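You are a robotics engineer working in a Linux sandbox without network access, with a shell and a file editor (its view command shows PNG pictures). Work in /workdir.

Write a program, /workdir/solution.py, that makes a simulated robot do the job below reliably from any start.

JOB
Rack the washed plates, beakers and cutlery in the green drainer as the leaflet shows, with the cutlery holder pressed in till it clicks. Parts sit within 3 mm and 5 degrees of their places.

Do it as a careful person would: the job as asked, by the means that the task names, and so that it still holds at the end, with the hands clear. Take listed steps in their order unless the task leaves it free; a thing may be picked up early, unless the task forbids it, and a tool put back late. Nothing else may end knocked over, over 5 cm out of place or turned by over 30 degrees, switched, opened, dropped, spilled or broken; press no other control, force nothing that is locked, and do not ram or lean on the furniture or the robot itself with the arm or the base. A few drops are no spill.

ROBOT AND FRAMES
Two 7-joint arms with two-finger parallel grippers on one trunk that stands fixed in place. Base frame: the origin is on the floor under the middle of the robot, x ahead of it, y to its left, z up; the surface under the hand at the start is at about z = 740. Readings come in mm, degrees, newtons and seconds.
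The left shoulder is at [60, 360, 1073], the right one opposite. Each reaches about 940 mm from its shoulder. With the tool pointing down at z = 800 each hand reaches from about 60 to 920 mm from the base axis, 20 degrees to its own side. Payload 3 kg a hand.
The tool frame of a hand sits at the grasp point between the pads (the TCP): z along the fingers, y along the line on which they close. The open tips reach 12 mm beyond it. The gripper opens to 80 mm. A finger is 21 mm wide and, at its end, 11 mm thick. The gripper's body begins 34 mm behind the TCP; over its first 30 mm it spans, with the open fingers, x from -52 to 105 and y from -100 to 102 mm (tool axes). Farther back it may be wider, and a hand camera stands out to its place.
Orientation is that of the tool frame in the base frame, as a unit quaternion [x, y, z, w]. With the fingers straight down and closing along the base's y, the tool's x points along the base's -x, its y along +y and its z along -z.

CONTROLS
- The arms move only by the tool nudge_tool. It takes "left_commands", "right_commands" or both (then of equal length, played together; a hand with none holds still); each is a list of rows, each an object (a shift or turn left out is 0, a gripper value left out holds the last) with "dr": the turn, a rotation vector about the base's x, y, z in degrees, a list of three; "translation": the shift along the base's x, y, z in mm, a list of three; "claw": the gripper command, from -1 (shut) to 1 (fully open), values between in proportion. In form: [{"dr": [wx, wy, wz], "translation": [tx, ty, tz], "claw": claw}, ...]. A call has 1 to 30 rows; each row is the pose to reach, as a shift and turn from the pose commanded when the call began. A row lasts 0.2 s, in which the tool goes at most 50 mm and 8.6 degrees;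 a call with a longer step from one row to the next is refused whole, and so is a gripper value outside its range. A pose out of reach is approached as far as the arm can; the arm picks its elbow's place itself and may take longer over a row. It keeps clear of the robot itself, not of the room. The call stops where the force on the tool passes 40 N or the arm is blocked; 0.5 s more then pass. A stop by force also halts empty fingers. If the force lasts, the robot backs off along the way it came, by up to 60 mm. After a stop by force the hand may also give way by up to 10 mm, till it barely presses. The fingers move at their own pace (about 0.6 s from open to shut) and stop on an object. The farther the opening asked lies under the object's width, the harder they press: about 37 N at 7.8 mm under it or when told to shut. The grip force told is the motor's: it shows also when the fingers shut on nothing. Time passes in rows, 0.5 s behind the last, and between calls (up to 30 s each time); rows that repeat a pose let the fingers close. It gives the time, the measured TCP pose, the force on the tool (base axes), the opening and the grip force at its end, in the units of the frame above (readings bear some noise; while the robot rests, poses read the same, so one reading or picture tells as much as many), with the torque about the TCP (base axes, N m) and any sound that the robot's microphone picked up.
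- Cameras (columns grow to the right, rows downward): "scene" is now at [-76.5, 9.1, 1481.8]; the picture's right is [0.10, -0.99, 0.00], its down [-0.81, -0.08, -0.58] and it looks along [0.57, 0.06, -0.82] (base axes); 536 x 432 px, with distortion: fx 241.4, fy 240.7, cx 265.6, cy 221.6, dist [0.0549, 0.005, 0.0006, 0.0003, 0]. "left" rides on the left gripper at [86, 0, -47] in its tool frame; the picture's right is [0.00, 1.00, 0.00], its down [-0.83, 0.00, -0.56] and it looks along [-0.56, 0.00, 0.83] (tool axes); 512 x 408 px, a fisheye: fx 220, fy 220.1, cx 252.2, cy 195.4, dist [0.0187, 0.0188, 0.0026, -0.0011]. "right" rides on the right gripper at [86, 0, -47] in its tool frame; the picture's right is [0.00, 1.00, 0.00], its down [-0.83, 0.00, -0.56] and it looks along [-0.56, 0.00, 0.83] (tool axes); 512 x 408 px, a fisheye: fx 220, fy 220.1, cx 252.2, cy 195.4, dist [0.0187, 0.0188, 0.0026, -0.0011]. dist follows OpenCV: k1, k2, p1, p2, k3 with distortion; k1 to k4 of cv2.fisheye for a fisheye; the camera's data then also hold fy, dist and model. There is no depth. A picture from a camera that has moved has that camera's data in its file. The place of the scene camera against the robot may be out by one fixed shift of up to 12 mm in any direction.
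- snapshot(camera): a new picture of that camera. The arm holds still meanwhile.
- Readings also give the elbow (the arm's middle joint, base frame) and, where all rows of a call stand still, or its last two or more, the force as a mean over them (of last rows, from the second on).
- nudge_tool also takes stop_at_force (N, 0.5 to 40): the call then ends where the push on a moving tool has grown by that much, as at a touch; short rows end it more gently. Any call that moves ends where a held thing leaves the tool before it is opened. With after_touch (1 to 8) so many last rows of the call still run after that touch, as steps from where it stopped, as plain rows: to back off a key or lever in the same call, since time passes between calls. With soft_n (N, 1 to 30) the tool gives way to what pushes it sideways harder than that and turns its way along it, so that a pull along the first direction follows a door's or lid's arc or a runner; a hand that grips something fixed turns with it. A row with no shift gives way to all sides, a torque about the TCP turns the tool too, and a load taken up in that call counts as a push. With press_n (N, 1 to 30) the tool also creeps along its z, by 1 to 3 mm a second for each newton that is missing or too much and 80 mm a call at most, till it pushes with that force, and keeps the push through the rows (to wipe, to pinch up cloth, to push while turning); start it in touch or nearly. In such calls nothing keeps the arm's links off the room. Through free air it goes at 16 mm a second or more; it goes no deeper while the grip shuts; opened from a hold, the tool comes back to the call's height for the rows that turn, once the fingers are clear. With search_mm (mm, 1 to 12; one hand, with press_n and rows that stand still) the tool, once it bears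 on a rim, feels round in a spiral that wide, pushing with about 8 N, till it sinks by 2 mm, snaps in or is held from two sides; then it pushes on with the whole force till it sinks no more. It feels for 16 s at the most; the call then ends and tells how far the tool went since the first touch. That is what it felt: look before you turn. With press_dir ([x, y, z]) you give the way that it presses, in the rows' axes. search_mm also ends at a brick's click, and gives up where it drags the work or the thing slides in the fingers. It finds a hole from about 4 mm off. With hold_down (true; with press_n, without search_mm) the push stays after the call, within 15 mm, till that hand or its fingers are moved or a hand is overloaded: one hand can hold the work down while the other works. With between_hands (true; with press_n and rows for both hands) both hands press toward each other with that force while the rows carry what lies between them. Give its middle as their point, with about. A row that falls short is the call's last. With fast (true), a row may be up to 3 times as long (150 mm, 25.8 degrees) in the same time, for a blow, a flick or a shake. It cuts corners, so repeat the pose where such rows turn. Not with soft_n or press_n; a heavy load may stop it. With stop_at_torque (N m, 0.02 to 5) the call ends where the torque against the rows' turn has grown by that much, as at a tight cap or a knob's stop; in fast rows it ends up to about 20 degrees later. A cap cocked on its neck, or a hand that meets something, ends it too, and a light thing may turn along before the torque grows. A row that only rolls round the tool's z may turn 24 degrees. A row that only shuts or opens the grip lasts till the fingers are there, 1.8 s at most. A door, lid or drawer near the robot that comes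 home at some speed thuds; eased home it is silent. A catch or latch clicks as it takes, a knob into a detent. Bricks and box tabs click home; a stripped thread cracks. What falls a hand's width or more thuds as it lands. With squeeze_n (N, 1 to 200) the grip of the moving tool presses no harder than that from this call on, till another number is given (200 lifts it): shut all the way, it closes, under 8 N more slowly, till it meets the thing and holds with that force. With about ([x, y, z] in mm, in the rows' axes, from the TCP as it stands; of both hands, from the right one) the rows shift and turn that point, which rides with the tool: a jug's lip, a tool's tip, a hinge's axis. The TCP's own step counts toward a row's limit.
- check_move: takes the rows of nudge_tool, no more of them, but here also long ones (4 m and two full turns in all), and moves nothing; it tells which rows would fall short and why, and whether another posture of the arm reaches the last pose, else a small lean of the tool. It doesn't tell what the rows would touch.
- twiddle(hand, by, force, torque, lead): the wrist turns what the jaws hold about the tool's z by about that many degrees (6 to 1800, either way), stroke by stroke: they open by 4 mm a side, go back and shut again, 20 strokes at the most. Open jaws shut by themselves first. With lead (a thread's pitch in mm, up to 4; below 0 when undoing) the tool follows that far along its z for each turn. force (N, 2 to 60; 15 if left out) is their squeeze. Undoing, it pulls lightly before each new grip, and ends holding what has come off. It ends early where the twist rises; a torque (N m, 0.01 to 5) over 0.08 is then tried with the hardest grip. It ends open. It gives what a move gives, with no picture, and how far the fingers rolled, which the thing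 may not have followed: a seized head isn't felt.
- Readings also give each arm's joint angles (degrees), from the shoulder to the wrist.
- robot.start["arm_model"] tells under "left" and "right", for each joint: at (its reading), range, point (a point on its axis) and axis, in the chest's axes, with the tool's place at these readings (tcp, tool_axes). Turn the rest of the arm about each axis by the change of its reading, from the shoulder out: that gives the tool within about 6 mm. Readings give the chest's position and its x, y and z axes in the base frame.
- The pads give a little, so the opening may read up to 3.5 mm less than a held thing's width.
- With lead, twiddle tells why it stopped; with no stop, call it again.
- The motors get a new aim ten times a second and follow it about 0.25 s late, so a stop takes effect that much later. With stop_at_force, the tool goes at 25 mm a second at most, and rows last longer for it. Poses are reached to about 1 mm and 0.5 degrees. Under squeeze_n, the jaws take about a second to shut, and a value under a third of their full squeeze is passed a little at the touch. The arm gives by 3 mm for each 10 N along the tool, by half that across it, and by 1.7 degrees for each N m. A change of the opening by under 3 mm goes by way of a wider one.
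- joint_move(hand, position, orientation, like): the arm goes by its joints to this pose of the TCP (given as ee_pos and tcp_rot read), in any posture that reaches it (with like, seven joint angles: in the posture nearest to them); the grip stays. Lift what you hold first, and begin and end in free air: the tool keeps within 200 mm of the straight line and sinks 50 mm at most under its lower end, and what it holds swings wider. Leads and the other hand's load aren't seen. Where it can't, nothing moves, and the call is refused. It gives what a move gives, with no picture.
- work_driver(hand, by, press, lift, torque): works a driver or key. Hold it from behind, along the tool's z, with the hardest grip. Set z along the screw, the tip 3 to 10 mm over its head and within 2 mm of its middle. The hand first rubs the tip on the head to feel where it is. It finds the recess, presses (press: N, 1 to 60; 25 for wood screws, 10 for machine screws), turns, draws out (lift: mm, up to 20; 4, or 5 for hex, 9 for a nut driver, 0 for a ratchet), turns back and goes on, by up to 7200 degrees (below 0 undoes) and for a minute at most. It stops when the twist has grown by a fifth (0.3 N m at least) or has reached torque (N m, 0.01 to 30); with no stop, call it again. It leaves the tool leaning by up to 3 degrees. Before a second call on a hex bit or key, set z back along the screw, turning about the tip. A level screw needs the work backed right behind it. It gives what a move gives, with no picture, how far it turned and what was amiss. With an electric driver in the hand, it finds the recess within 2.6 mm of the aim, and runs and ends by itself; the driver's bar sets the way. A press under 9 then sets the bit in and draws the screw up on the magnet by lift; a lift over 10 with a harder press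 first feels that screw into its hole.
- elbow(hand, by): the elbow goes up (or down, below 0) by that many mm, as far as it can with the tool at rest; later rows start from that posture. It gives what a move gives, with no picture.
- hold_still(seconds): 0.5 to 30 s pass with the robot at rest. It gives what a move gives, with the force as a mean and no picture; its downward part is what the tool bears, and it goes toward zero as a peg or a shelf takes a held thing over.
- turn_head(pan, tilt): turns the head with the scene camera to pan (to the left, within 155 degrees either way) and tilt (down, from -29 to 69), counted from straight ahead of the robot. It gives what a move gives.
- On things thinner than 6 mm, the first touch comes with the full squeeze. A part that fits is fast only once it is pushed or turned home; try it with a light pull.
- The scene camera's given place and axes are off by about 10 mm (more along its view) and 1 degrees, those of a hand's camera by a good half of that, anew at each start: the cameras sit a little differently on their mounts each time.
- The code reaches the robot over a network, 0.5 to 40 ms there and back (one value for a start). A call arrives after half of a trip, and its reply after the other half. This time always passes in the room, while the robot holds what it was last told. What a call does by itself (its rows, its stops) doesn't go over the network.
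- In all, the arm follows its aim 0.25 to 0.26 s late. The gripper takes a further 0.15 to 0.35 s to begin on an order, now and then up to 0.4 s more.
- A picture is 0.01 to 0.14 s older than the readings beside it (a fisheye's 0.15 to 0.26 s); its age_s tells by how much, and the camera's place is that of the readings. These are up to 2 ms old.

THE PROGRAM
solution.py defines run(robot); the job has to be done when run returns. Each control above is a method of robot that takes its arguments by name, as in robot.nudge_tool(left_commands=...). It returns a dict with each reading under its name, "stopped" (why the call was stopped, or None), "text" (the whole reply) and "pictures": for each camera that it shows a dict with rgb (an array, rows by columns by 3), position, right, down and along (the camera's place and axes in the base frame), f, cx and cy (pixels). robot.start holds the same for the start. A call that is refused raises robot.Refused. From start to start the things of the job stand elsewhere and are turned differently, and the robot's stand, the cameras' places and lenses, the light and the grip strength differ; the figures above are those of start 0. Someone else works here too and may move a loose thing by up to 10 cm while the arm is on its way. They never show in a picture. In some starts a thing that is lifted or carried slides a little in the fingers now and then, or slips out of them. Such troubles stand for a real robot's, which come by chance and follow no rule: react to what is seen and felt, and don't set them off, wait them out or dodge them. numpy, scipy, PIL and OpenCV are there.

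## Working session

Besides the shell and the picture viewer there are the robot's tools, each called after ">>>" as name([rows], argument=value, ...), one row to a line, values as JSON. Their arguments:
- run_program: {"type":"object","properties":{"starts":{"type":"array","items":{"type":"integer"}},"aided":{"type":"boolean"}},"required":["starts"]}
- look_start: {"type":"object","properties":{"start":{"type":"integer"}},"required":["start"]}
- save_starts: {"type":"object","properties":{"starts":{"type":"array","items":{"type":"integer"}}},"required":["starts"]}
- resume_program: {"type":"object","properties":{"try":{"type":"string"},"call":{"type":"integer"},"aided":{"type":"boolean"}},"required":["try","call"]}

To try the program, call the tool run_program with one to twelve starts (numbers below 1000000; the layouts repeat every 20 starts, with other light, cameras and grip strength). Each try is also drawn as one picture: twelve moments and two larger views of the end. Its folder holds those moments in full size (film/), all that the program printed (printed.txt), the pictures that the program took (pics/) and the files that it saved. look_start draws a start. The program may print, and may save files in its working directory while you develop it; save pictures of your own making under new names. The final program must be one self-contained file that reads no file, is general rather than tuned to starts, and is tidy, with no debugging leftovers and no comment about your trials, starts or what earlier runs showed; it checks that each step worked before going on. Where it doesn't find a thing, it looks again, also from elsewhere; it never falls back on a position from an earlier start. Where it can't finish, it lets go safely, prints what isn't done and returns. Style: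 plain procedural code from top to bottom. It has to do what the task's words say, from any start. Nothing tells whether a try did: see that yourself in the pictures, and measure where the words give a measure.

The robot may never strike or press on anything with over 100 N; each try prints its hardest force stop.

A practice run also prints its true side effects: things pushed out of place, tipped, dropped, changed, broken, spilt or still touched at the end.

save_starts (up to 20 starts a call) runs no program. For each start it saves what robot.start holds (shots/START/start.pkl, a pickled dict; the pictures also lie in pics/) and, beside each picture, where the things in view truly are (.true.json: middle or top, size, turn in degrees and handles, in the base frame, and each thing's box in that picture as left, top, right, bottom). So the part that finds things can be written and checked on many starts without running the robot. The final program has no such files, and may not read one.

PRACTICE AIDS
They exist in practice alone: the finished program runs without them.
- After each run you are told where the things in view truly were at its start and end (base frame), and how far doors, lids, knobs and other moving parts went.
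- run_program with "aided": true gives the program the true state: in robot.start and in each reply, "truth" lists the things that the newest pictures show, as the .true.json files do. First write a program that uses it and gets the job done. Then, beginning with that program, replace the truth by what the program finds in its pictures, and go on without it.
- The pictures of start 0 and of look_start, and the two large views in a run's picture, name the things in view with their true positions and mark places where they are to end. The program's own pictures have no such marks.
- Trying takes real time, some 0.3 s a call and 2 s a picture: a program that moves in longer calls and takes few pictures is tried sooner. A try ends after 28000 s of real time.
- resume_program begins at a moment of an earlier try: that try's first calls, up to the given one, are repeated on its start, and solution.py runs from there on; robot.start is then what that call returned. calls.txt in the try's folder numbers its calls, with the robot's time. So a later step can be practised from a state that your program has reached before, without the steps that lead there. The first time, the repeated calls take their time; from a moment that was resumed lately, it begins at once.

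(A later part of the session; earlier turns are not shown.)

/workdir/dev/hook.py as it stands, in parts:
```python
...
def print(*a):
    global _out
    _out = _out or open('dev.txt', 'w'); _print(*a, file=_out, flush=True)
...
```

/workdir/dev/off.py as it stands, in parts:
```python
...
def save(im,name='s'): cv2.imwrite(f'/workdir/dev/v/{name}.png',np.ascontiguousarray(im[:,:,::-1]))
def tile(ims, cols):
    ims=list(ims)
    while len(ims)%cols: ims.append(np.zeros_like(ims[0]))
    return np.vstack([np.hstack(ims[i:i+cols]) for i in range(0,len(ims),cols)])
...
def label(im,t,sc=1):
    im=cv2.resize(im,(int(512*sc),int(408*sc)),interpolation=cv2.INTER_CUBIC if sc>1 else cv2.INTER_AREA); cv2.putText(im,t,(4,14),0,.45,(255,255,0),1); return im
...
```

```bash
cd /workdir && cat src/i_plan.py src/j_skills.py
```

```text
# ---------------------------------------------------------------- choosing a grasp and a place

# A plate that is pinched by its wall hangs in the tool frame like this.
HANGING_PLATE = frame([0, -15, 60.5], np.array([0, -0.934, -0.358]), X)


def grasp(cost, tool, opening, width, release, squeeze=200, hanging=None):
    """A way to hold a part: the tool in the part's frame, and the part in the tool's afterward."""
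    return {"cost": cost, "tool": tool, "opening": opening, "width": width, "release": release,
            "squeeze": squeeze, "pivots": hanging is not None,
            "pose": inv(tool) if hanging is None else hanging}


def plate_grasps(T):
    """A flat plate is pinched across its wall and swings upright; a steep one as it stands."""
    for spin in range(0, 360, 15):
        for flip, cost in ((np.eye(4), 0), (HALF_TURN, 15)):
            if T[2, 2] > 0.6:
                for lean, radius, height, width in ((10, 60.5, 5.3, 27), (0, 59, 3.5, 30)):
                    tool = turn(Z, spin) @ shift(0, radius, height) @ turn(X, -lean) @ DOWN @ flip
                    yield grasp(cost + 25 * (lean == 0), tool, 44, width, 20, 200, flip @ HANGING_PLATE)
            elif T[2, 2] > -0.8:
                yield grasp(cost, turn(Z, spin) @ inv(HANGING_PLATE) @ flip, 17, 5, 17)


def beaker_grasps(T):
    """Over the closed end; or else across the side, the tool at an angle to the axis."""
    for spin in range(0, 360, 15):
        yield grasp(0, turn(Z, spin) @ shift(0, 0, 33) @ DOWN, 70, 47, 52)
        for slant in (30, 45, 60, 75, 90, 110, 130, 150):
            for height in (24, 12, 0, -14, -28):
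                for side in (1, -1):
                    tool = turn(Z, spin) @ shift(0, 0, height) @ turn(Y, side * slant) @ DOWN
                    yield grasp(40 + abs(slant - 55) / 3 + abs(height - 14) / 2, tool, 74,
                                52 - height / 7, 68)


def holder_grasps(T):
    """Round the middle cup. On its side: with a finger in each end cup, or by its base."""
    for spin, flip in product((0, 180), (np.eye(4), HALF_TURN)):
        if T[2, 2] > 0.7:
            yield grasp(0, turn(Z, spin) @ shift(0, 0, 29) @ DOWN @ flip, 56, 31, 42)
        for slant in (41, 45, 50):
            tool = turn(Z, spin + 90) @ shift(0, 0, 30) @ turn(Y, slant) @ DOWN
            yield grasp(slant, tool @ shift(10.5, 0, -12) @ flip, 76, 65, 76)
        for x in (-22.25, 22.25):
            tool = turn(Z, spin) @ frame([x, 19.5, -34.75], -Y, X) @ flip
            yield grasp(60, tool, 24, 5.5, 20)


def cutlery_grasps(kind, T):
    """At the neck, leaning toward the bowl, to stand it up; or square to it, to shift it."""
    length, bowl = CUTLERY[kind][:2]
    up = np.sign(T[2, 1]) * Y
    for slant, cost in ((28, 0), (24, 8), (32, 10), (20, 16), (0, 40)):
        toward = -np.cos(np.radians(slant)) * up - np.sin(np.radians(slant)) * Z
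        for along in (length - bowl - 11, 60)[:1 + (slant == 0)]:
            for side in (Z, -Z)[:1 + (slant == 0)]:
                tool = frame(along * Z - Y, toward, side)
                gap = height_over_ground(T @ tool, hand_boxes(20)[:2])
                for opening in (20, 13):
                    yield grasp(cost + 5 * (along == 60) + 20 - opening,
                                shift(max(1.5 - gap, 0) * up) @ tool, opening, 7, 18, 15)


def grasps_of(kind, T):
    if kind in CUTLERY:
        return cutlery_grasps(kind, T)
    return {"plate": plate_grasps, "beaker": beaker_grasps, "holder": holder_grasps}[kind](T)


def backed(tool, distance):
    return tool @ shift(0, 0, -distance)


def way_in(hand, tool):
    """From the pose where the hand takes a last look, to the grasp."""
    return [keep_out(hand, backed(tool, 60)), backed(tool, 30), tool]


def way_up(hand, way, T, tool):
    """Straight up from the grasp; for a flat plate, in an arc over its far edge."""
    inward = unit((T[:3, 3] - tool[:3, 3]) * [1, 1, 0])
    arc = ((0, 10), (5, 35), (20, 70), (42, 100), (62, 125), (66, 150))
    poses = [shift(side * inward + up * Z) @ tool
             for side, up in (arc if way["pivots"] else ((0, 15), (0, 70)))]
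    return poses[:1] + [keep_out(hand, pose) for pose in poses[1:]]


def heights_over(kind, racks):
    """How high over its place a part is brought, and from where on it is lowered slowly."""
    heights = {"plate": (165, 78), "beaker": (95, 66), "holder": (40, 20)}
    return heights.get(kind, (90, 76)) if racks else (40, 15)


def can_take(hand, way, name, T, margin):
    tool, points = T @ way["tool"], obstacles(name)
    own = apply(T, SHAPES[PARTS[name][0]])
    return (all(is_free(hand, pose, way["opening"], points, margin)
                for pose in way_in(hand, tool)[::-1])
            and clearance(tool, hand_boxes(way["opening"])[6:], own) > 3)


def rack_places(name, hold):
    """The part's place in the drainer, in each turn that the leaflet leaves free, best first."""
    kind, _, place = PARTS[name]
    place = STATE["drainer"] @ place
    if kind in CUTLERY:
        return [shift(0, 0, drop) @ place for drop in range(0, 12, 3)]
    if kind == "holder" and hold["pose"][2, 2] > -0.9:
        return []
    poses = [place @ turn(Z, spin) for spin in range(0, 360, 180 if kind == "holder" else 5)]
    if kind == "holder":
        return poses
    askew = [abs((T @ inv(hold["pose"]))[1, 0 if kind == "plate" else 1]) for T in poses]
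    if kind == "plate":
        return [min((T for T in poses if (T @ inv(hold["pose"]))[2, 2] < 0),
                    key=lambda T: abs((T @ inv(hold["pose"]))[2, 0]))]
    return [poses[i] for i in np.argsort(askew)[:18]]


def free_spots(name, radius):
    """Level places on the board or table with nothing within the radius, nearest the part first."""
    D, points = STATE["drainer"], obstacles(name)[::2, :2]
    spots = apply(D, sheet([-130, -500, 0], [270, -500, 0], [-130, 520, 0], 25))
    spots[:, 2] = ground(spots)
    spots = spots[np.argsort(np.linalg.norm((spots - STATE["last seen"][name])[:, :2], axis=1))]
    return list(islice((spot for spot in spots if np.ptp(ground(spot + ring(radius, 0, 12))) < 1
                        and np.linalg.norm(points - spot[:2], axis=1).min() > radius + 12), 60))


def resting(kind, T, spot):
    """The pose T moved so that the part stands on the ground at the spot."""
    T = shift(spot - middle_of(kind, T)) @ T
    return shift(0, 0, sinkage(kind, T)[0]) @ T


def upright_places(hand, name, hold):
    """Where a beaker or the holder can be stood up for a better grasp."""
    kind = PARTS[name][0]
    lowest = apply(inv(hold["pose"]), box_points(hand_boxes(80)))[:, 2].min()
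    if kind != "plate" and lowest > SHAPES[kind][:, 2].min() - BOARD_THICKNESS + 3:
        for spot in free_spots(name, 36 if kind == "beaker" else 66):
            poses = [resting(kind, turn(Z, yaw), spot) for yaw in range(0, 360, 30)]
            yield from sorted(poses, key=lambda T: -comfort(hand, T @ inv(hold["pose"])))[:4]


def cutlery_places(name, hold):
    """Where a piece of cutlery can be laid on the board, with its handle toward +y."""
    kind, D = PARTS[name][0], STATE["drainer"]
    others = np.vstack([apply(pose, SHAPES[k]) for other, (k, pose) in STATE["things"].items()
                        if other not in (name, "drainer")])
    for y, x in product((-345, 270), (-15, 15, -45, 45, 75, 105, 135)):
        T = lying_pose(kind, apply(D, [x, y, 0]), bearing(-D[:3, 1]), hold["pose"][2, 1] > 0)
        if clearance(T, [(shift(0, 0, 95), (26, 30, 100))], others) > 6:
            yield T


def lying_places(name, hold):
    """Where a beaker or the holder can be laid down with its top toward an arm."""
    kind = PARTS[name][0]
    T = inv(frame(np.zeros(3), -inv(hold["pose"])[:3, 2] * [1, 1, 0], Z))
    if kind in ("beaker", "holder"):
        radius, taper = (52, 4) if kind == "beaker" else (76, 0)
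        for spot, yaw in product(free_spots(name, radius)[::2], (0, 40, -40, 80, -80)):
            toward = bearing(shoulder(nearer_hand(spot)) - spot)
            yield resting(kind, turn(Z, toward + yaw) @ turn(Y, taper) @ T, spot)


def can_place(hand, name, hold, place):
    tool, points = place @ inv(hold["pose"]), obstacles(name)
    return (is_free(hand, tool, hold["release"], points, 1.5)
            and all(is_free(hand, keep_out(hand, pose), hold["release"], points, 1.5)
                    for pose in (backed(tool, 30), shift(0, 0, 70) @ backed(tool, 30),
                                 shift(0, 0, 70) @ tool)))


def cost_of(hand, way, kind, T):
    """How poor a way to take a part at that pose is; endless if it is out of reach."""
    tool = T @ way["tool"]
    q, ease = best_posture(hand, tool)
    if ease <= 0 or (ease := min(ease, comfort(hand, way_up(hand, way, T, tool)[-1]))) <= 0:
        return np.inf
    failures = sum(np.exp(-np.linalg.norm(difference(tool, tried)) / 30)
                   for taker, tried in STATE["failed grasps"] if taker == hand)
    return (way["cost"] + 2 * max(30 - ease, 0) + 25 * failures + np.abs(q[4:] - REST[4:]).sum() / 20
            + 60 * abs(tool[2, 1]) * (kind == "beaker") + 30 * (hand != nearer_hand(T[:3, 3])))


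def ways_to_take(name, T, tiers=(True, False)):
    """The hands and grasps that can take the part at that pose; the plain and roomy ones first."""
    kind = PARTS[name][0]
    ways = [way for way in grasps_of(kind, T)
            if (T @ way["tool"])[2, 2] < (-0.2 if kind in CUTLERY else -0.55)
            and abs((T @ way["tool"])[2, 1]) < 0.5]
    for plain in tiers:
        options = sorted(((cost_of(hand, way, kind, T), hand, way) for hand, way in product(SIDE, ways)
                          if (way["cost"] < 40) == plain), key=lambda option: option[0])
        for margin in (8, 2.5):
            yield from islice(((hand, way) for cost, hand, way in options
                               if cost < np.inf and can_take(hand, way, name, T, margin)), 40)


def choose_place(hand, name, hold, stage):
    """A place to which that hand can bring the part, or None.

    Stage 0 is its place in the drainer. From a place of stage 1 it can be racked with a new
    grasp, and from one of stage 2 it can be brought to stage 1.
    """
    if stage == 0:
        return next((T for least, T in product((40, 0), rack_places(name, hold))
                     if comfort(hand, T @ inv(hold["pose"])) > least
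                     and can_place(hand, name, hold, T)), None)
    if stage == 2:
        places = lying_places(name, hold)
    elif PARTS[name][0] in CUTLERY:
        places = cutlery_places(name, hold)
    else:
        places = upright_places(hand, name, hold)
    places = (T for T in places if comfort(hand, T @ inv(hold["pose"])) > 35
              and can_place(hand, name, hold, T))
    for T in islice(places, 30):
        onward = islice(ways_to_take(name, T, [stage == 1]), 10)
        if any(choose_place(taker, name, way, stage - 1) is not None for taker, way in onward):
            return T
    return None


def choose_grasp(name):
    """The hand and grasp that bring the part to its place, or else a step nearer to it."""
    kind, T = STATE["things"][name]
    if kind in ("plate", "beaker") and abs(T[2, 2]) < 0.9:
        T = frame(T[:3, 3], T[:3, 2], Z)
        remember(name, T)
    for stage, ways in enumerate(tee(ways_to_take(name, T), 3)):
        for hand, way in ways:
            if choose_place(hand, name, way, stage) is not None:
                return hand, way
    raise RuntimeError("there is no way to take it")

# ---------------------------------------------------------------- taking and placing

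def approach(name):
    """Brings a hand over the part and looks again from there. Gives the hand and the grasp."""
    kind, view = PARTS[name][0], find(name)
    for _ in range(3):
        hand, way = choose_grasp(name)
        T = STATE["things"][name][1]
        tool = T @ way["tool"]
        STATE["failed grasps"].append((hand, tool))
        set_opening(hand, way["opening"])
        travel(hand, way_in(hand, tool) + way_up(hand, way, T, tool))
        seen, share = refit(name, T, [view, snap(hand)])
        if share < 0.35 or np.linalg.norm(middle_of(kind, seen) - middle_of(kind, T)) > 12:
            break
        remember(name, seen)
        if np.linalg.norm(difference(T, seen)[3:]) < 8:
            return hand, way
    raise RuntimeError("it is no longer where it was")


def take(name):
    """Finds the part, grips it and lifts it. Gives the hand."""
    hand, way = approach(name)
    T = STATE["things"][name][1]
    tool = T @ way["tool"]
    if follow(hand, [backed(tool, 30)], stop_at_force=5):
        raise RuntimeError("the hand met something")
    settle(hand, backed(tool, 30))
    if not follow(hand, [backed(tool, 3 * way["pivots"])], step=6, stop_at_force=3) and way["pivots"]:
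        follow(hand, [backed(tool, -5)], step=1.5, stop_at_force=2.5)
    if apply(inv(tool), tool_pose(hand)[:3, 3])[2] < -4:
        raise RuntimeError("the hand met something")
    if way["pivots"]:
        follow(hand, [backed(tool_pose(hand), 0.7)])
    tool = tool_pose(hand)
    width = set_opening(hand, 0, squeeze_n=way["squeeze"])
    if abs(width - way["width"]) > 3 + way["width"] / 6:
        raise RuntimeError(f"the fingers closed to {width:.0f} mm")
    del STATE["things"][name]
    pose = way["pose"] if way["pivots"] else inv(tool) @ T
    lifted = way_up(hand, way, T, tool)
    STATE["held"][hand] = way | {"name": name, "pose": pose, "as taken": pose,
                                 "way up": [tool] + lifted}
    if way["pivots"]:
        swing_up(hand, tool, lifted)
    else:
        follow(hand, lifted, step=15)
    check_grip(hand)
    return hand


def swing_up(hand, tool, arc):
    """Lifts a plate along the arc, so that it turns upright in the fingers."""
    follow(hand, arc[:2], step=9)
    if reading(hand, "grip_width") > 27:
        follow(hand, [tool], step=9)
        STATE["held"][hand] = None
        raise RuntimeError("it does not turn in the fingers")
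    follow(hand, arc[2:], step=12)


def measure_in_hand(hand):
    """Notes how a plate, a beaker or the holder really lies in the fingers."""
    hold, tool, view = STATE["held"][hand], tool_pose(hand), snap(hand)
    T, share = refit(hold["name"], tool @ hold["as taken"], [view], held=True)
    if share < 0.7:
        T, share = max((T, share), refit(hold["name"], T, [view], held=True), key=lambda f: f[1])
    if share < 0.35:
        raise RuntimeError("it cannot be made out in the fingers")
    hold["pose"] = inv(tool) @ T


def check_bowl(hand):
    """Makes sure that a piece of cutlery, whose handle is hidden, still lies as it was taken."""
    hold = STATE["held"][hand]
    name, T = hold["name"], tool_pose(hand) @ hold["pose"]
    seen, share = refit(name, T, [snap(hand)], held=True)
    aside = np.linalg.norm(apply(inv(T), bowl_of(PARTS[name][0], seen))[:2])
    leeway = 1 + STATE["tries"][name] / 5
    if share * leeway < 0.35 or aside > 1.9 * leeway:
        raise RuntimeError("it has slid in the fingers")


def destination(hand):
    """Where the held part goes next, and whether that is its place in the drainer."""
    hold = STATE["held"][hand]
    for stage in range(3):
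        place = choose_place(hand, hold["name"], hold, stage)
        if place is not None:
            return place, stage == 0
    raise RuntimeError("there is no way to put it down")


def press_home(hand):
    """Presses the holder into its socket till it clicks."""
    reply = call("nudge_tool", **{hand + "_commands": [{}] * 5}, press_n=25, search_mm=3)
    if "snap" not in reply["text"] and "click" not in reply["text"]:
        raise RuntimeError("it did not click")


def draw_back(hand):
    """Draws open fingers a little way back along their own direction, and then up."""
    clear = backed(tool_pose(hand), 30)
    follow(hand, [clear, keep_out(hand, shift(0, 0, 35) @ clear)], step=15, rest=2)


def let_go(hand):
    """Eases the grip first, so that the fingers do not spring wide against a neighbour."""
    hold = STATE["held"][hand]
    width = set_opening(hand, 0, squeeze_n=4)
    set_opening(hand, max(hold["release"], width + 4))
    STATE["held"][hand] = None
    remember(hold["name"], tool_pose(hand) @ hold["pose"])
    draw_back(hand)


def bring_over(hand):
    """Carries the held part over its destination. Gives the tool's pose for letting go."""
    hold = STATE["held"][hand]
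    kind = PARTS[hold["name"]][0]
    place, racks = destination(hand)
    for _ in range(3):
        rise = shift(0, 0, heights_over(kind, racks)[0])
        tool = place @ inv(hold["pose"])
        above = keep_out(hand, rise @ tool)
        travel(hand, [above, tool, backed(tool, 30)])
        check_grip(hand)
        if kind not in CUTLERY:
            measure_in_hand(hand)
            place, racks = destination(hand)
        elif racks:
            check_bowl(hand)
        tool = place @ inv(hold["pose"])
        if np.linalg.norm(difference(above, keep_out(hand, rise @ tool))) < 50:
            return tool, racks
    raise RuntimeError("it keeps shifting in the fingers")


def put(hand):
    """Lowers the held part into its destination and lets go. Tells whether that is the drainer."""
    kind = PARTS[STATE["held"][hand]["name"]][0]
    tool, racks = bring_over(hand)
    aside = STATE["drainer"][:3, 1] * 4 * (kind == "plate")
    above, entry = (shift(aside + height * Z) @ tool for height in heights_over(kind, racks))
    follow(hand, [keep_out(hand, above), entry], step=15)
    settle(hand, entry)
    way = [shift(aside + 52 * Z) @ tool, shift(38 * Z) @ tool] if kind == "plate" else []
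    if not follow(hand, way + [shift(0, 0, 6) @ tool], step=5, stop_at_force=3):
        follow(hand, [shift(0, 0, -14) @ tool], step=2, stop_at_force=2.5)
    check_grip(hand)
    if tool_pose(hand)[2, 3] - tool[2, 3] > 12:
        raise RuntimeError("it does not go down")
    if racks and kind in CUTLERY:
        check_bowl(hand)
    if racks and kind == "holder":
        press_home(hand)
    let_go(hand)
    STATE["failed grasps"].clear()
    return racks


def put_back(hand):
    """Sets the held part down by touch, back along the way it was lifted."""
    way = STATE["held"][hand]["way up"][::-1]
    travel(hand, way)
    follow(hand, way[1:] + [shift(0, 0, -1) @ way[-1]], step=4, stop_at_force=4)
    let_go(hand)
```

```bash
cd /workdir && cat src/k_job.py dev/hook.py
```

```text
# ---------------------------------------------------------------- checking

def misfit(name, T):
    """How far a part is from its place, in mm and degrees; a single view tells height badly."""
    kind, _, place = PARTS[name]
    step = difference(STATE["drainer"] @ place, T)
    askew = angle(T[:3, 2], (STATE["drainer"] @ place)[:3, 2])
    return np.linalg.norm(step[:3] * [1, 1, 0.5]), max(askew, abs(step[5]) * (kind == "holder"))


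def shows_in_place(name, view):
    """Whether the view bears out that the part sits in its place."""
    kind, _, place = PARTS[name]
    place = STATE["drainer"] @ place
    if kind in CUTLERY:
        T, score = fit_standing(kind, place, view)
        sits = score > 0.27 and misfit(name, T)[1] < 8
    else:
        eye, d, outward = outline(view, name, place[:3, 3], 10)
        T, share = fit_shape(kind, place, [(eye, d, outward)], True, (3, 2, 1, 1, 0.7, 0.7))
        off, askew = misfit(name, T)
        sits = (share > 0.4 and off < 3 and askew < 5
                and np.mean(silhouette_gaps(kind, T, eye, d)[0] > 2.5) < 0.12)
    if sits:
        remember(name, T)
    return sits


def sits_right(hand, name, views):
    """Whether the part is in its place, by the views at hand or by new ones, which it adds."""
    kind, _, place = PARTS[name]
    place = STATE["drainer"] @ place
    if kind in CUTLERY:
        target, sides = bowl_of(kind, place), [(-90, 65, 150), (-50, 65, 150), (-130, 65, 150)]
    else:
        headings = (-40, 0, -90) if kind == "plate" else (60, 0, -40)
        target, sides = place[:3, 3], [(heading, 72, 230) for heading in headings]
    if any(shows_in_place(name, view) for view in views):
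        return True
    for side in sides:
        views.append(look(hand, target, *side))
        if shows_in_place(name, views[-1]):
            return True
    return False


def review():
    """Looks at all that has been racked once more; what has been disturbed is to be done again."""
    views = []
    for name in reversed(PARTS):
        hand = "left" if PARTS[name][0] == "plate" else "right"
        if name in STATE["racked"] and not sits_right(hand, name, views):
            print(f"{name}: it is no longer in its place")
            STATE["racked"].discard(name)


# ---------------------------------------------------------------- the job

STEPS = [[name for name in PARTS if PARTS[name][0] in kinds]
         for kinds in (["plate"], ["beaker"], ["holder"], CUTLERY)]
TRIES = 9


def recover():
    """Draws the hands away from whatever they touch, after a step has gone wrong."""
    for hand in SIDE:
        tool = tool_pose(hand)
        try:
            if STATE["held"][hand]:
                rise = np.clip(STATE["drainer"][2, 3] + 300 - tool[2, 3], 0, 80)
                follow(hand, [keep_out(hand, shift(0, 0, rise) @ tool)], step=15)
            elif tool[2, 3] < STATE["drainer"][2, 3] + 220:
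                set_opening(hand, max(reading(hand, "grip_width") + 6, 18))
                draw_back(hand)
        except RuntimeError as trouble:
            print(f"{hand} hand: {trouble}")


def attempt(label, action, *arguments):
    """Runs an action and gives its result; after trouble it frees the hands and gives None."""
    try:
        return action(*arguments)
    except RuntimeError as trouble:
        print(f"{label}: {trouble}")
        STATE["trouble"] = str(trouble)
        recover()
        return None


def empty_hands():
    """Puts back whatever a hand still holds."""
    for hand in SIDE:
        for _ in range(2):
            if STATE["held"][hand]:
                attempt(f"{hand} hand", put_back, hand)


def rack(name):
    """Takes a part and puts it down, in the drainer if it can. Tells whether it sits there."""
    hand = take(name)
    for _ in range(1 if PARTS[name][0] in CUTLERY else 3):
        racked = attempt(name, put, hand)
        if not STATE["held"][hand]:
            return racked and sits_right(hand, name, [])
    return False


def swap_with_twin(name):
    """Lets two loose parts that look alike change names, so that the other is tried next."""
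    known = STATE["things"]
    for other in PARTS:
        if (other != name and PARTS[other][:2] == PARTS[name][:2] and other not in STATE["racked"]
                and name in known and other in known):
            mine, theirs = known[name][1], known[other][1]
            remember(name, theirs)
            remember(other, mine)


def do_step(names):
    """Racks the parts of one step. Plates go in from the back; of others, any that can be had."""
    tries = STATE["tries"]
    while todo := [name for name in names if name not in STATE["racked"] and tries[name] < TRIES]:
        name = todo[0] if PARTS[todo[0]][0] == "plate" else min(todo, key=lambda n: tries[n] // 3)
        STATE["trouble"] = ""
        if any(STATE["held"].values()):
            return
        if attempt(name, rack, name):
            STATE["racked"].add(name)
        empty_hands()
        if "no way" in STATE["trouble"]:
            swap_with_twin(name)
        tries[name] += 3 if "not found" in STATE["trouble"] else 1


def survey():
    """Finds the drainer, the leaflet, the cutlery and, roughly, the other parts."""
    scene, views = find_drainer()
    find_leaflet(views)
    for name, (_, colour, _) in PARTS.items():
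        if colour:
            seen = [place for place in sightings(scene, name) if all(
                np.linalg.norm(place - other) > 30 for other in STATE["last seen"].values())]
            if seen:
                STATE["last seen"][name] = seen[0]
    rests = apply(STATE["drainer"], [-60, -290, 0])
    note_cutlery(look("right", rests, 20, 85, 210), rests)
    return True


def do_job():
    """Goes through the leaflet's steps; after each, all that is racked is looked over."""
    for count in range(1, len(STEPS) + 1):
        if count == len(STEPS) and "cutlery holder" not in STATE["racked"]:
            return
        for _ in range(3):
            for names in STEPS[:count]:
                do_step(names)
            racked = set(STATE["racked"])
            attempt("review", review)
            if STATE["racked"] == racked:
                break


def run(robot):
    STATE.update(robot=robot, readings=dict(robot.start), drainer=shift(450, 0, 750), things={},
                 gains={}, racked=set(), held=dict.fromkeys(SIDE),
                 mounts=dict.fromkeys(SIDE, CAMERA_MOUNT), tries=dict.fromkeys(PARTS, 0))
    STATE["last seen"], STATE["failed grasps"] = {}, []
    for hand in SIDE:
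        STATE["things"][hand + " pedestal"] = ("pedestal", shift(shoulder(hand)))
    if attempt("survey", survey) or attempt("survey", survey):
        do_job()
    empty_hands()
    for hand in SIDE:
        attempt(f"{hand} hand", park, hand)
    missing = [name for name in PARTS if name not in STATE["racked"]]
    print("Not done: " + ", ".join(missing) if missing else "Everything is racked.")


# ---- dev hook
import pickle, sys, time as _time
VIEWS = []; TRUTH = {}; LOG = []
_call, _snap, _run, _rack, _mih, _cg, _letgo, _survey = call, snap, run, rack, measure_in_hand, choose_grasp, let_go, survey
_print = print; _out = None
def print(*a):
    global _out
    _out = _out or open('dev.txt', 'w'); _print(*a, file=_out, flush=True)
np.set_printoptions(precision=1, suppress=True, linewidth=170)
TN={'plate':'small plate','beaker':'beaker','holder':'cutlery holder','spoon':'rice spoon','ladle':'small ladle'}
def truth_of(kind, p):
    t=[t for t in TRUTH.get('now') or [] if t['name']==TN[kind]]
    return min(t,key=lambda t:np.linalg.norm(t['centre']-p)) if t else None
def call(control, **a):
    r = _call(control, **a)
    if r.get('truth') is not None: TRUTH['now'] = r['truth']
    if control=='check_move':
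        if 'every row is in reach' not in r['text']: print('   ?? check', len(LOG)+1, r['text'][:150].replace('\n',' '))
    known=('stops so far','clock','left_','right_','chest','head','left joints allow','right joints allow','taken')
    for l in r['text'].split('\n'):
        if l.strip() and not l.startswith(known) and 'as much as was asked' not in l and control not in ('elbow','check_move'): print('   >>', len(LOG)+1, control, l.replace('stopped in ','').split('(the readings')[0].split('; the commanded')[0][:110])
    f = sys._getframe(1); names=[]
    while f and f.f_code.co_name != 'run': names.append(f.f_code.co_name); f = f.f_back
    R = STATE['readings']
    LOG.append(dict(control=control, where='<'.join(names), tag=TRUTH.get('tag'), held={h: v and dict(v) for h, v in STATE['held'].items()}, truth=TRUTH.get('now'), rd={k: v for k, v in R.items() if k not in ('pictures', 'truth', 'arm_model')}))
    return r
def snap(camera):
    v = _snap(camera)
    f = sys._getframe(1); tag = f.f_code.co_name + '<' + f.f_back.f_code.co_name
    VIEWS.append(dict(v, tag=TRUTH.get('tag', '') + ' ' + tag, call=len(LOG), truth=TRUTH.get('now'), mounts=dict(STATE['mounts']), drainer=STATE['drainer'], gains=dict(STATE['gains']), things=dict(STATE['things']), held={h: v and dict(v) for h, v in STATE['held'].items()}, clock=STATE['readings']['clock'], state=pickle.dumps({k: v for k, v in STATE.items() if k not in ('robot', 'readings')})))
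    return v
def survey():
    _survey(); D = STATE['drainer']
    print('drainer', D[:3, 3], round(bearing(D[:3, 0]), 2), [difference(CAMERA_MOUNT, STATE['mounts'][h])[:3] for h in SIDE], 'leaflet', STATE['things']['leaflet'][1][:2, 3]); return True
def rack(name):
    TRUTH['tag'] = name; print(f"== {name} call {len(LOG)} t {STATE['readings']['clock']:.0f}")
    pickle.dump(dict({k: v for k, v in STATE.items() if k != 'robot'}, readings={k: v for k, v in STATE['readings'].items() if k not in ('pictures', 'truth', 'arm_model')}), open(f'state_{len(LOG)}.pkl', 'wb'))
    return _rack(name)
def choose_grasp(name):
    t0 = _time.time(); hand, way = _cg(name); kind, T = STATE['things'][name]; tool = T @ way['tool']
    print(f"   grasp {hand} at {middle_of(kind, T)} tilt {angle(T[:3, 2], Z):.0f}/{bearing(T[:3, 2]):.0f} q {best_posture(hand, tool)[0].round()} cost {way['cost']:.0f} comfort {comfort(hand, tool):.0f} {_time.time() - t0:.1f}s")
    return hand, way
def measure_in_hand(hand):
    hold = STATE['held'][hand]; old = hold['pose']; kind = PARTS[hold['name']][0]; _mih(hand); T = tool_pose(hand) @ hold['pose']; t = truth_of(kind, middle_of(kind, T))
    print(f"   hand: shift {hold['pose'][:3, 3] - old[:3, 3]} turn {angle(old[:3, 2], hold['pose'][:3, 2]):.1f} w {reading(hand, 'grip_width')}", t and f"err {middle_of(kind, T) - t['centre']} tilt {angle(T[:3, 2], Z):.1f}/{t['tilt']}" or '')
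def run(robot):
    t0 = _time.time()
    try:
        _run(robot)
        if TRUTH.get('now') is not None:
            TRUTH['tag'] = 'end'; snap('scene'); pickle.dump(TRUTH['now'], open('end.pkl', 'wb'))
    finally:
        pickle.dump(VIEWS, open('views.pkl', 'wb')); pickle.dump(LOG, open('log.pkl', 'wb')); _print('real', round(_time.time() - t0), 'racked', len(STATE['racked']))
_sip = shows_in_place
def shows_in_place(name, view):
    ok = _sip(name, view)
    if not ok: print('   -- not shown in place:', name, len(VIEWS) - 1)
    return ok
_review = review
def review():
    TRUTH['tag'] = 'review'; _review()
_refit = refit
def refit(name, T, views, held=False):
    P, s = _refit(name, T, views, held); kind = PARTS[name][0]
    if held and kind in CUTLERY:
        t = truth_of(kind, middle_of(kind, T)); print(f"   bowl {s:.2f} {apply(inv(T), bowl_of(kind, P))[:2]} tilt {angle(T[:3, 2], Z):.1f}/{t and t['tilt']}")
    return P, s
```

View /workdir/start0/pics/000_scene.png

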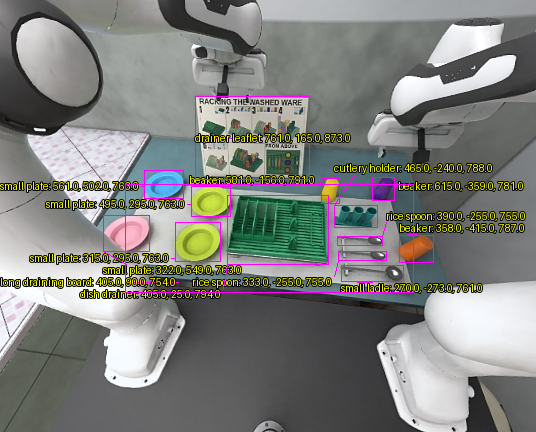

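```bash
cd /workdir && ls dev/v | head -50; ls runs | tail -12; cat dev/ctx.py dev/j.py dev/ed.py dev/sv.py; cat runs/030_start150/dev.txt | tail -60 | cut -c1-190
```

```text
a.png
all0.png
all1.png
s.png
t.png
026_start111
027_start111
028_start111
029_start0
030_start140
030_start146
030_start148
030_start150
030_start153
030_start157
030_start158
030_start159
"""ctx.py RUN pattern [before] [max] : dev.txt lines round a pattern"""
import sys,glob,re
L=open(glob.glob(f'/workdir/runs/{sys.argv[1]}*/dev.txt')[0]).read().split('\n'); b=int(sys.argv[3]) if len(sys.argv)>3 else 3; m=int(sys.argv[4]) if len(sys.argv)>4 else 3
show=set()
for i in [i for i,l in enumerate(L) if re.search(sys.argv[2],l)][:m]: show|=set(range(max(i-b,0),i+1))
for i in sorted(show): print(L[i][:185])
exec(open('/workdir/dev/off.py').read())
L=pickle.load(open(glob.glob(f'/workdir/runs/{sys.argv[1]}*/log.pkl')[0],'rb')); h=sys.argv[2]
np.set_printoptions(precision=0,suppress=True,linewidth=200)
for i in eval('np.r_['+sys.argv[3]+']'):
    l=L[i-1]; STATE['readings']=l['rd']; T=tool_pose(h)
    print(i,l['control'][:5],'<'.join(l['where'].split('<')[1:4])[-26:],T[:3,3], 'q',reading(h,'joint angles'),f'c {comfort(h,T):.0f}',l['rd']['clock'])
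    if len(sys.argv)>4 and 'out of reach' in l['rd']['text']: print([x for x in l['rd']['text'].split('\n') if 'out of reach' in x])
def sub(p,a,b):
    p='/workdir/'+p; s=open(p).read(); assert s.count(a)==1,(p,a,s.count(a)); open(p,'w').write(s.replace(a,b))
def fn(p,name,new):
    """replace top-level function"""
    import re
    p='/workdir/'+p; s=open(p).read(); a=s.index(f'\ndef {name}(')+1
    m=re.search(r'\n\n\n(?=\S)|\n*\Z',s[a:]); b=a+m.start()
    if not new.strip(): s=s[:a]+s[a+m.end():]
    else: s=s[:a]+new.strip('\n')+s[b:]
    open(p,'w').write(s)
exec(open('/workdir/dev/off.py').read())
V=views(sys.argv[1])
if sys.argv[2]=='list':
    for i,v in enumerate(V): print(i,v['camera'],round(v['clock']),v['tag'])
else:
    idx=eval('np.r_['+sys.argv[2]+']')
    save(tile([label(V[i]['rgb'],f"{i} {V[i]['tag']}",float(sys.argv[3])) for i in idx],int(sys.argv[4])))
   -- not shown in place: blue plate 30
== yellow beaker call 196 t 282
   grasp right at [ 629.3 -154.1  781.5] tilt 0/20 q [ 21.  32.  -1. 114.   1.  34. -42.] cost 0 comfort 149 0.4s
   hand: shift [ 0.7  0.4 -0.2] turn 0.7 w 46.7 err [-0.5 -0.1 -0.2] tilt 0.4/1
== purple beaker call 228 t 325
   grasp right at [ 560.2 -368.7  786.8] tilt 13/-91 q [  -7.   20.    3.  135.   26.   28. -108.] cost 0 comfort 146 0.4s
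   hand: shift [ 0.4  1.1 -1. ] turn 0.8 w 47.8 err [-0.3  0.1  0.5] tilt 1.1/1
== orange beaker call 257 t 365
   grasp right at [ 398.5 -373.2  786.6] tilt 12/-91 q [ -10.    3.    8.  163.   40.   18. -123.] cost 0 comfort 58 0.4s
   hand: shift [-0.3  0.1  0.7] turn 1.0 w 46.4 err [-0.1 -0.2  0.4] tilt 1.1/1
   -- not shown in place: second lime plate 44
   -- not shown in place: blue plate 45
   -- not shown in place: first lime plate 45
== cutlery holder call 297 t 417
   grasp right at [ 517.4 -174.1  788.2] tilt 0/61 q [ 22.  19.  -0. 138.  -1.  23. -51.] cost 0 comfort 150 0.1s
   hand: shift [-0.8  0.8  0.9] turn 1.4 w 31.2 err [0.5 0.4 0.2] tilt 1.3/1
   >> 322 nudge_tool the right tool went since the first touch: [2.5, -1.4, -5.7]
   >> 322 nudge_tool heard: snap
   >> 322 nudge_tool row 5 (right hand): it sank and bears again, or is held from two sides
   -- not shown in place: pink plate 50
   -- not shown in place: second lime plate 51
   -- not shown in place: blue plate 51
   -- not shown in place: blue plate 51
   -- not shown in place: first lime plate 52
== far spoon call 340 t 483
   grasp right at [ 332.7 -203.8  760.4] tilt 90/-90 q [-30.  31.  20. 164. -68. -18. -36.] cost 0 comfort 29 0.1s
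far spoon: joint_move was refused: it found no way there; nothing moved
   >> 361 nudge_tool right hand out of reach, approached as far as the arm can: row 5 (row 5: joint 5, 6 at its end (1 is at the sh
   >> 362 nudge_tool right hand out of reach, approached as far as the arm can: row 1 (row 1: joint 5, 6 at its end (1 is at the sh
   >> 363 nudge_tool right hand out of reach, approached as far as the arm can: row 2 (row 2: joint 5, 6 at its end (1 is at the sh
   >> 364 nudge_tool right hand out of reach, approached as far as the arm can: row 1 (row 1: joint 5, 6 at its end (1 is at the sh
   >> 365 nudge_tool right hand out of reach, approached as far as the arm can: row 1 (row 1: joint 5, 6 at its end (1 is at the sh
right hand: the right hand fell short of its pose
right hand: joint_move was refused: it found no way there; nothing moved
   >> 366 nudge_tool right hand out of reach, approached as far as the arm can: row 2 (row 2: joint 5, 6 at its end (1 is at the sh
   >> 367 nudge_tool right hand out of reach, approached as far as the arm can: row 1 (row 1: joint 5, 6 at its end (1 is at the sh
   >> 368 nudge_tool right hand out of reach, approached as far as the arm can: row 1 (row 1: joint 5, 6 at its end (1 is at the sh
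   >> 369 nudge_tool right hand out of reach, approached as far as the arm can: row 1 (row 1: joint 5, 6 at its end (1 is at the sh
   >> 370 nudge_tool right hand out of reach, approached as far as the arm can: row 1 (row 1: joint 5, 6 at its end (1 is at the sh
right hand: the right hand fell short of its pose
right hand: joint_move was refused: it found no way there; nothing moved
   >> 371 nudge_tool right hand out of reach, approached as far as the arm can: row 2 (row 2: joint 5, 6 at its end (1 is at the sh
   >> 372 nudge_tool right hand out of reach, approached as far as the arm can: row 1 (row 1: joint 5, 6 at its end (1 is at the sh
   >> 373 nudge_tool right hand out of reach, approached as far as the arm can: row 1 (row 1: joint 5, 6 at its end (1 is at the sh
   >> 374 nudge_tool right hand out of reach, approached as far as the arm can: row 1 (row 1: joint 5, 6 at its end (1 is at the sh
   >> 375 nudge_tool right hand out of reach, approached as far as the arm can: row 1 (row 1: joint 5, 6 at its end (1 is at the sh
right hand: the right hand fell short of its pose
   -- not shown in place: yellow beaker 55
   -- not shown in place: pink plate 56
   -- not shown in place: pink plate 56
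   -- not shown in place: pink plate 57
   -- not shown in place: pink plate 58
   -- not shown in place: second lime plate 59
   -- not shown in place: second lime plate 59
   -- not shown in place: blue plate 59
   -- not shown in place: blue plate 59
   -- not shown in place: blue plate 59
   -- not shown in place: first lime plate 59
   -- not shown in place: first lime plate 59
Not done: far spoon, near spoon, ladle
```

```bash
cd /workdir && ls runs/003_start0 runs/003_start0/pics runs/004_start0/pics 2>/dev/null | head -50; ls *.png dev/*.png 2>/dev/null; cat dev/off.py
```

```text
runs/003_start0:
calls.txt
film
film.png
pics
printed.txt
solution.py

runs/003_start0/pics:
000_left.json
000_left.png
000_right.json
000_right.png
000_scene.json
000_scene.png
003_left.json
003_left.png

runs/004_start0/pics:
000_left.json
000_left.png
000_right.json
000_right.png
000_scene.json
000_scene.png
003_left.json
003_left.png
005_left.json
005_left.png
008_left.json
008_left.png
010_left.json
010_left.png
012_left.json
012_left.png
014_left.json
014_left.png
017_left.json
017_left.png
019_left.json
019_left.png
023_right.json
023_right.png
025_right.json
025_right.png
027_right.json
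027_right.png
029_right.json
029_right.png
032_right.json
"""offline access to the program"""
import glob, pickle, json, sys, time
exec(''.join(open(f).read() for f in sorted(glob.glob('/workdir/src/*.py'))))
np.set_printoptions(precision=2,suppress=True,linewidth=170)
def reset(D=(455,25,750)):
    STATE.clear(); STATE.update(readings={'chest position':[0,0,1073]},mounts={h:CAMERA_MOUNT for h in SIDE},gains={},drainer=shift(D),things={},held={h:None for h in SIDE})
def old(run):
    out=[]
    for s in pickle.load(open(f'/workdir/runs/{run}/shots.pkl','rb')):
        s['camera']=h=s['cam']
        if h in SIDE:
            T=shift(s['rd'][h+'_ee_pos']); T[:3,:3]=Rotation.from_quat(s['rd'][h+'_tcp_rot']).as_matrix(); s['tool']=T; s['opening']=s['rd'][h+'_grip_width']
        out.append(s)
    return out
def save(im,name='s'): cv2.imwrite(f'/workdir/dev/v/{name}.png',np.ascontiguousarray(im[:,:,::-1]))
def tile(ims, cols):
    ims=list(ims)
    while len(ims)%cols: ims.append(np.zeros_like(ims[0]))
    return np.vstack([np.hstack(ims[i:i+cols]) for i in range(0,len(ims),cols)])
reset()
def views(run):
    V=pickle.load(open(glob.glob(f'/workdir/runs/{run}*/views.pkl')[0],'rb'))
    return V
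def restore(v):
    STATE.update(mounts=dict(v['mounts']),drainer=v['drainer'],gains=dict(v['gains']),things=dict(v['things']),held=dict(v['held']))
def label(im,t,sc=1):
    im=cv2.resize(im,(int(512*sc),int(408*sc)),interpolation=cv2.INTER_CUBIC if sc>1 else cv2.INTER_AREA); cv2.putText(im,t,(4,14),0,.45,(255,255,0),1); return im
def setup(run):
    V=views(run); reset(); STATE['drainer']=spot_drainer(V[1],V[1]['tool'][:2,3]); ok=calibrate(V[1:8]); balance_white(V[1]); balance_white(V[5]); balance_white(V[0])
    print(run,ok,STATE['drainer'][:3,3],round(bearing(STATE['drainer'][:3,0]),2),[difference(CAMERA_MOUNT,STATE['mounts'][h]).round(1) for h in SIDE]); return V
def draw(v,kind,T,im=None,sc=1,col=(255,0,0)):
    im=cv2.resize(v['rgb'],None,fx=sc,fy=sc,interpolation=cv2.INTER_CUBIC) if im is None else im
    for P in HULLS[kind] if kind not in CUTLERY else []:
        px=(project(v,apply(T,P))+.5)*sc-.5; cv2.polylines(im,[np.int32(cv2.convexHull(np.float32(px))*16)],True,col,1,cv2.LINE_AA,4)
    if kind in CUTLERY:
        for p in (project(v,cutlery_edges(kind,T,camera_pose(v)[:3,3])[0])+.5)*sc-.5: cv2.circle(im,tuple(np.int32(p*16)),12,col,-1,cv2.LINE_AA,4)
    return im
TN={'plate':'small plate','beaker':'beaker','holder':'cutlery holder','spoon':'rice spoon','ladle':'small ladle'}
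def tr(v,kind,p):
    t=[t for t in v['truth'] if t['name']==TN[kind]]
    return min(t,key=lambda t:np.linalg.norm(t['centre']-p)) if t else dict(centre=np.zeros(3),tilt=0,yaw=0)
def world(s):
    """STATE from the truth of layout s (orientation of tilted things guessed)"""
    T={}
    for c in ('scene','left','right'):
        for t in json.load(open(f'/workdir/shots/{s}/pics/000_{c}.true.json'))['things']: T[(t['name'],tuple(t['centre']))]=t
    g=lambda n:[t for t in T.values() if t['name']==n]
    reset(g('dish drainer')[0]['centre'][:2]+[750]); STATE.update(racked=set()); STATE['last seen']={}
    for h in SIDE:
        STATE['failed grasps']=[]; STATE['things'][h+' pedestal']=('pedestal',shift(shoulder(h))); STATE['readings'][h+'_joint angles']=REST; P=links(h,REST)[1]; STATE['readings'][h+'_ee_pos']=P[:3,3]; STATE['readings'][h+'_tcp_rot']=Rotation.from_matrix(P[:3,:3]).as_quat()
    STATE['things']['drainer']=('drainer',STATE['drainer']); L=g('drainer leaflet')[0]
    STATE['things']['leaflet']=('leaflet',shift(L['centre'][:2],740)@turn(Z,L['yaw']+90)@shift(-96.5,0,0))
    return g
def st(v):
    STATE.update(pickle.loads(v['state']))
```

```bash
cd /workdir && python - <<'E'
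exec(open('dev/off.py').read())
import os
fs=sorted(glob.glob('runs/004_start0/pics/*.png'))+sorted(glob.glob('runs/005_start0/pics/*.png'))+sorted(glob.glob('runs/003_start0/pics/*.png'))
print(len(fs))
ims=[label(cv2.imread(f)[:,:,::-1].copy(),f[5:].replace('start0/pics/',''),0.45) for f in fs[:30]]
save(tile(ims,6))
E
```

```text
38
```

View /workdir/dev/v/s.png

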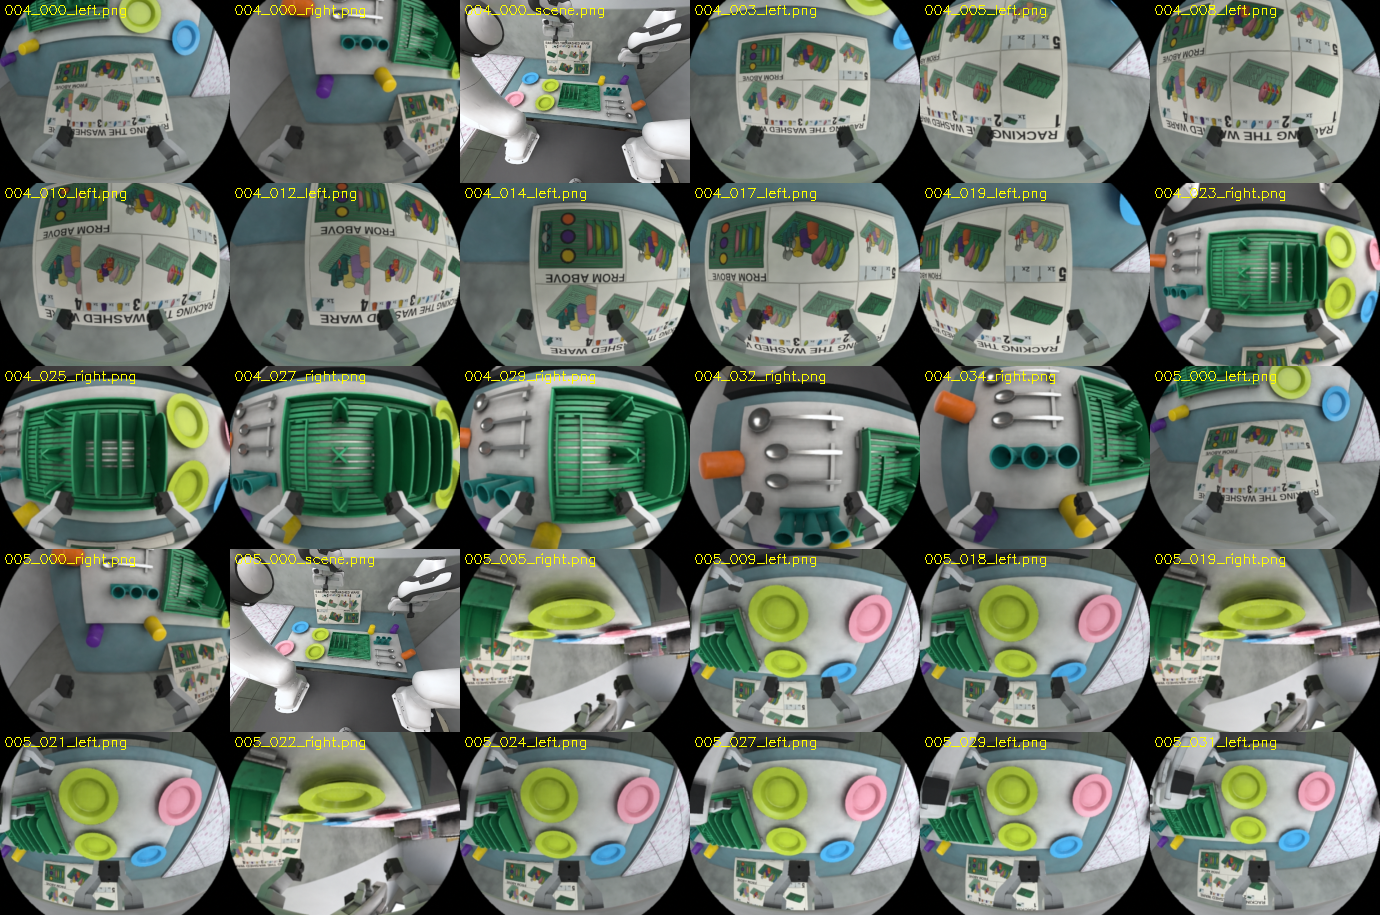

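```bash
cd /workdir && python - <<'E'
exec(open('dev/off.py').read())
ims=[cv2.resize(cv2.imread(f'runs/004_start0/pics/{n}_left.png')[::-1,::-1,::-1][50:,:].copy(),None,fx=1.7,fy=1.7,interpolation=cv2.INTER_CUBIC) for n in ('008','012','017','014')]
save(tile(ims,2))
E
```

```text
(no output)
```

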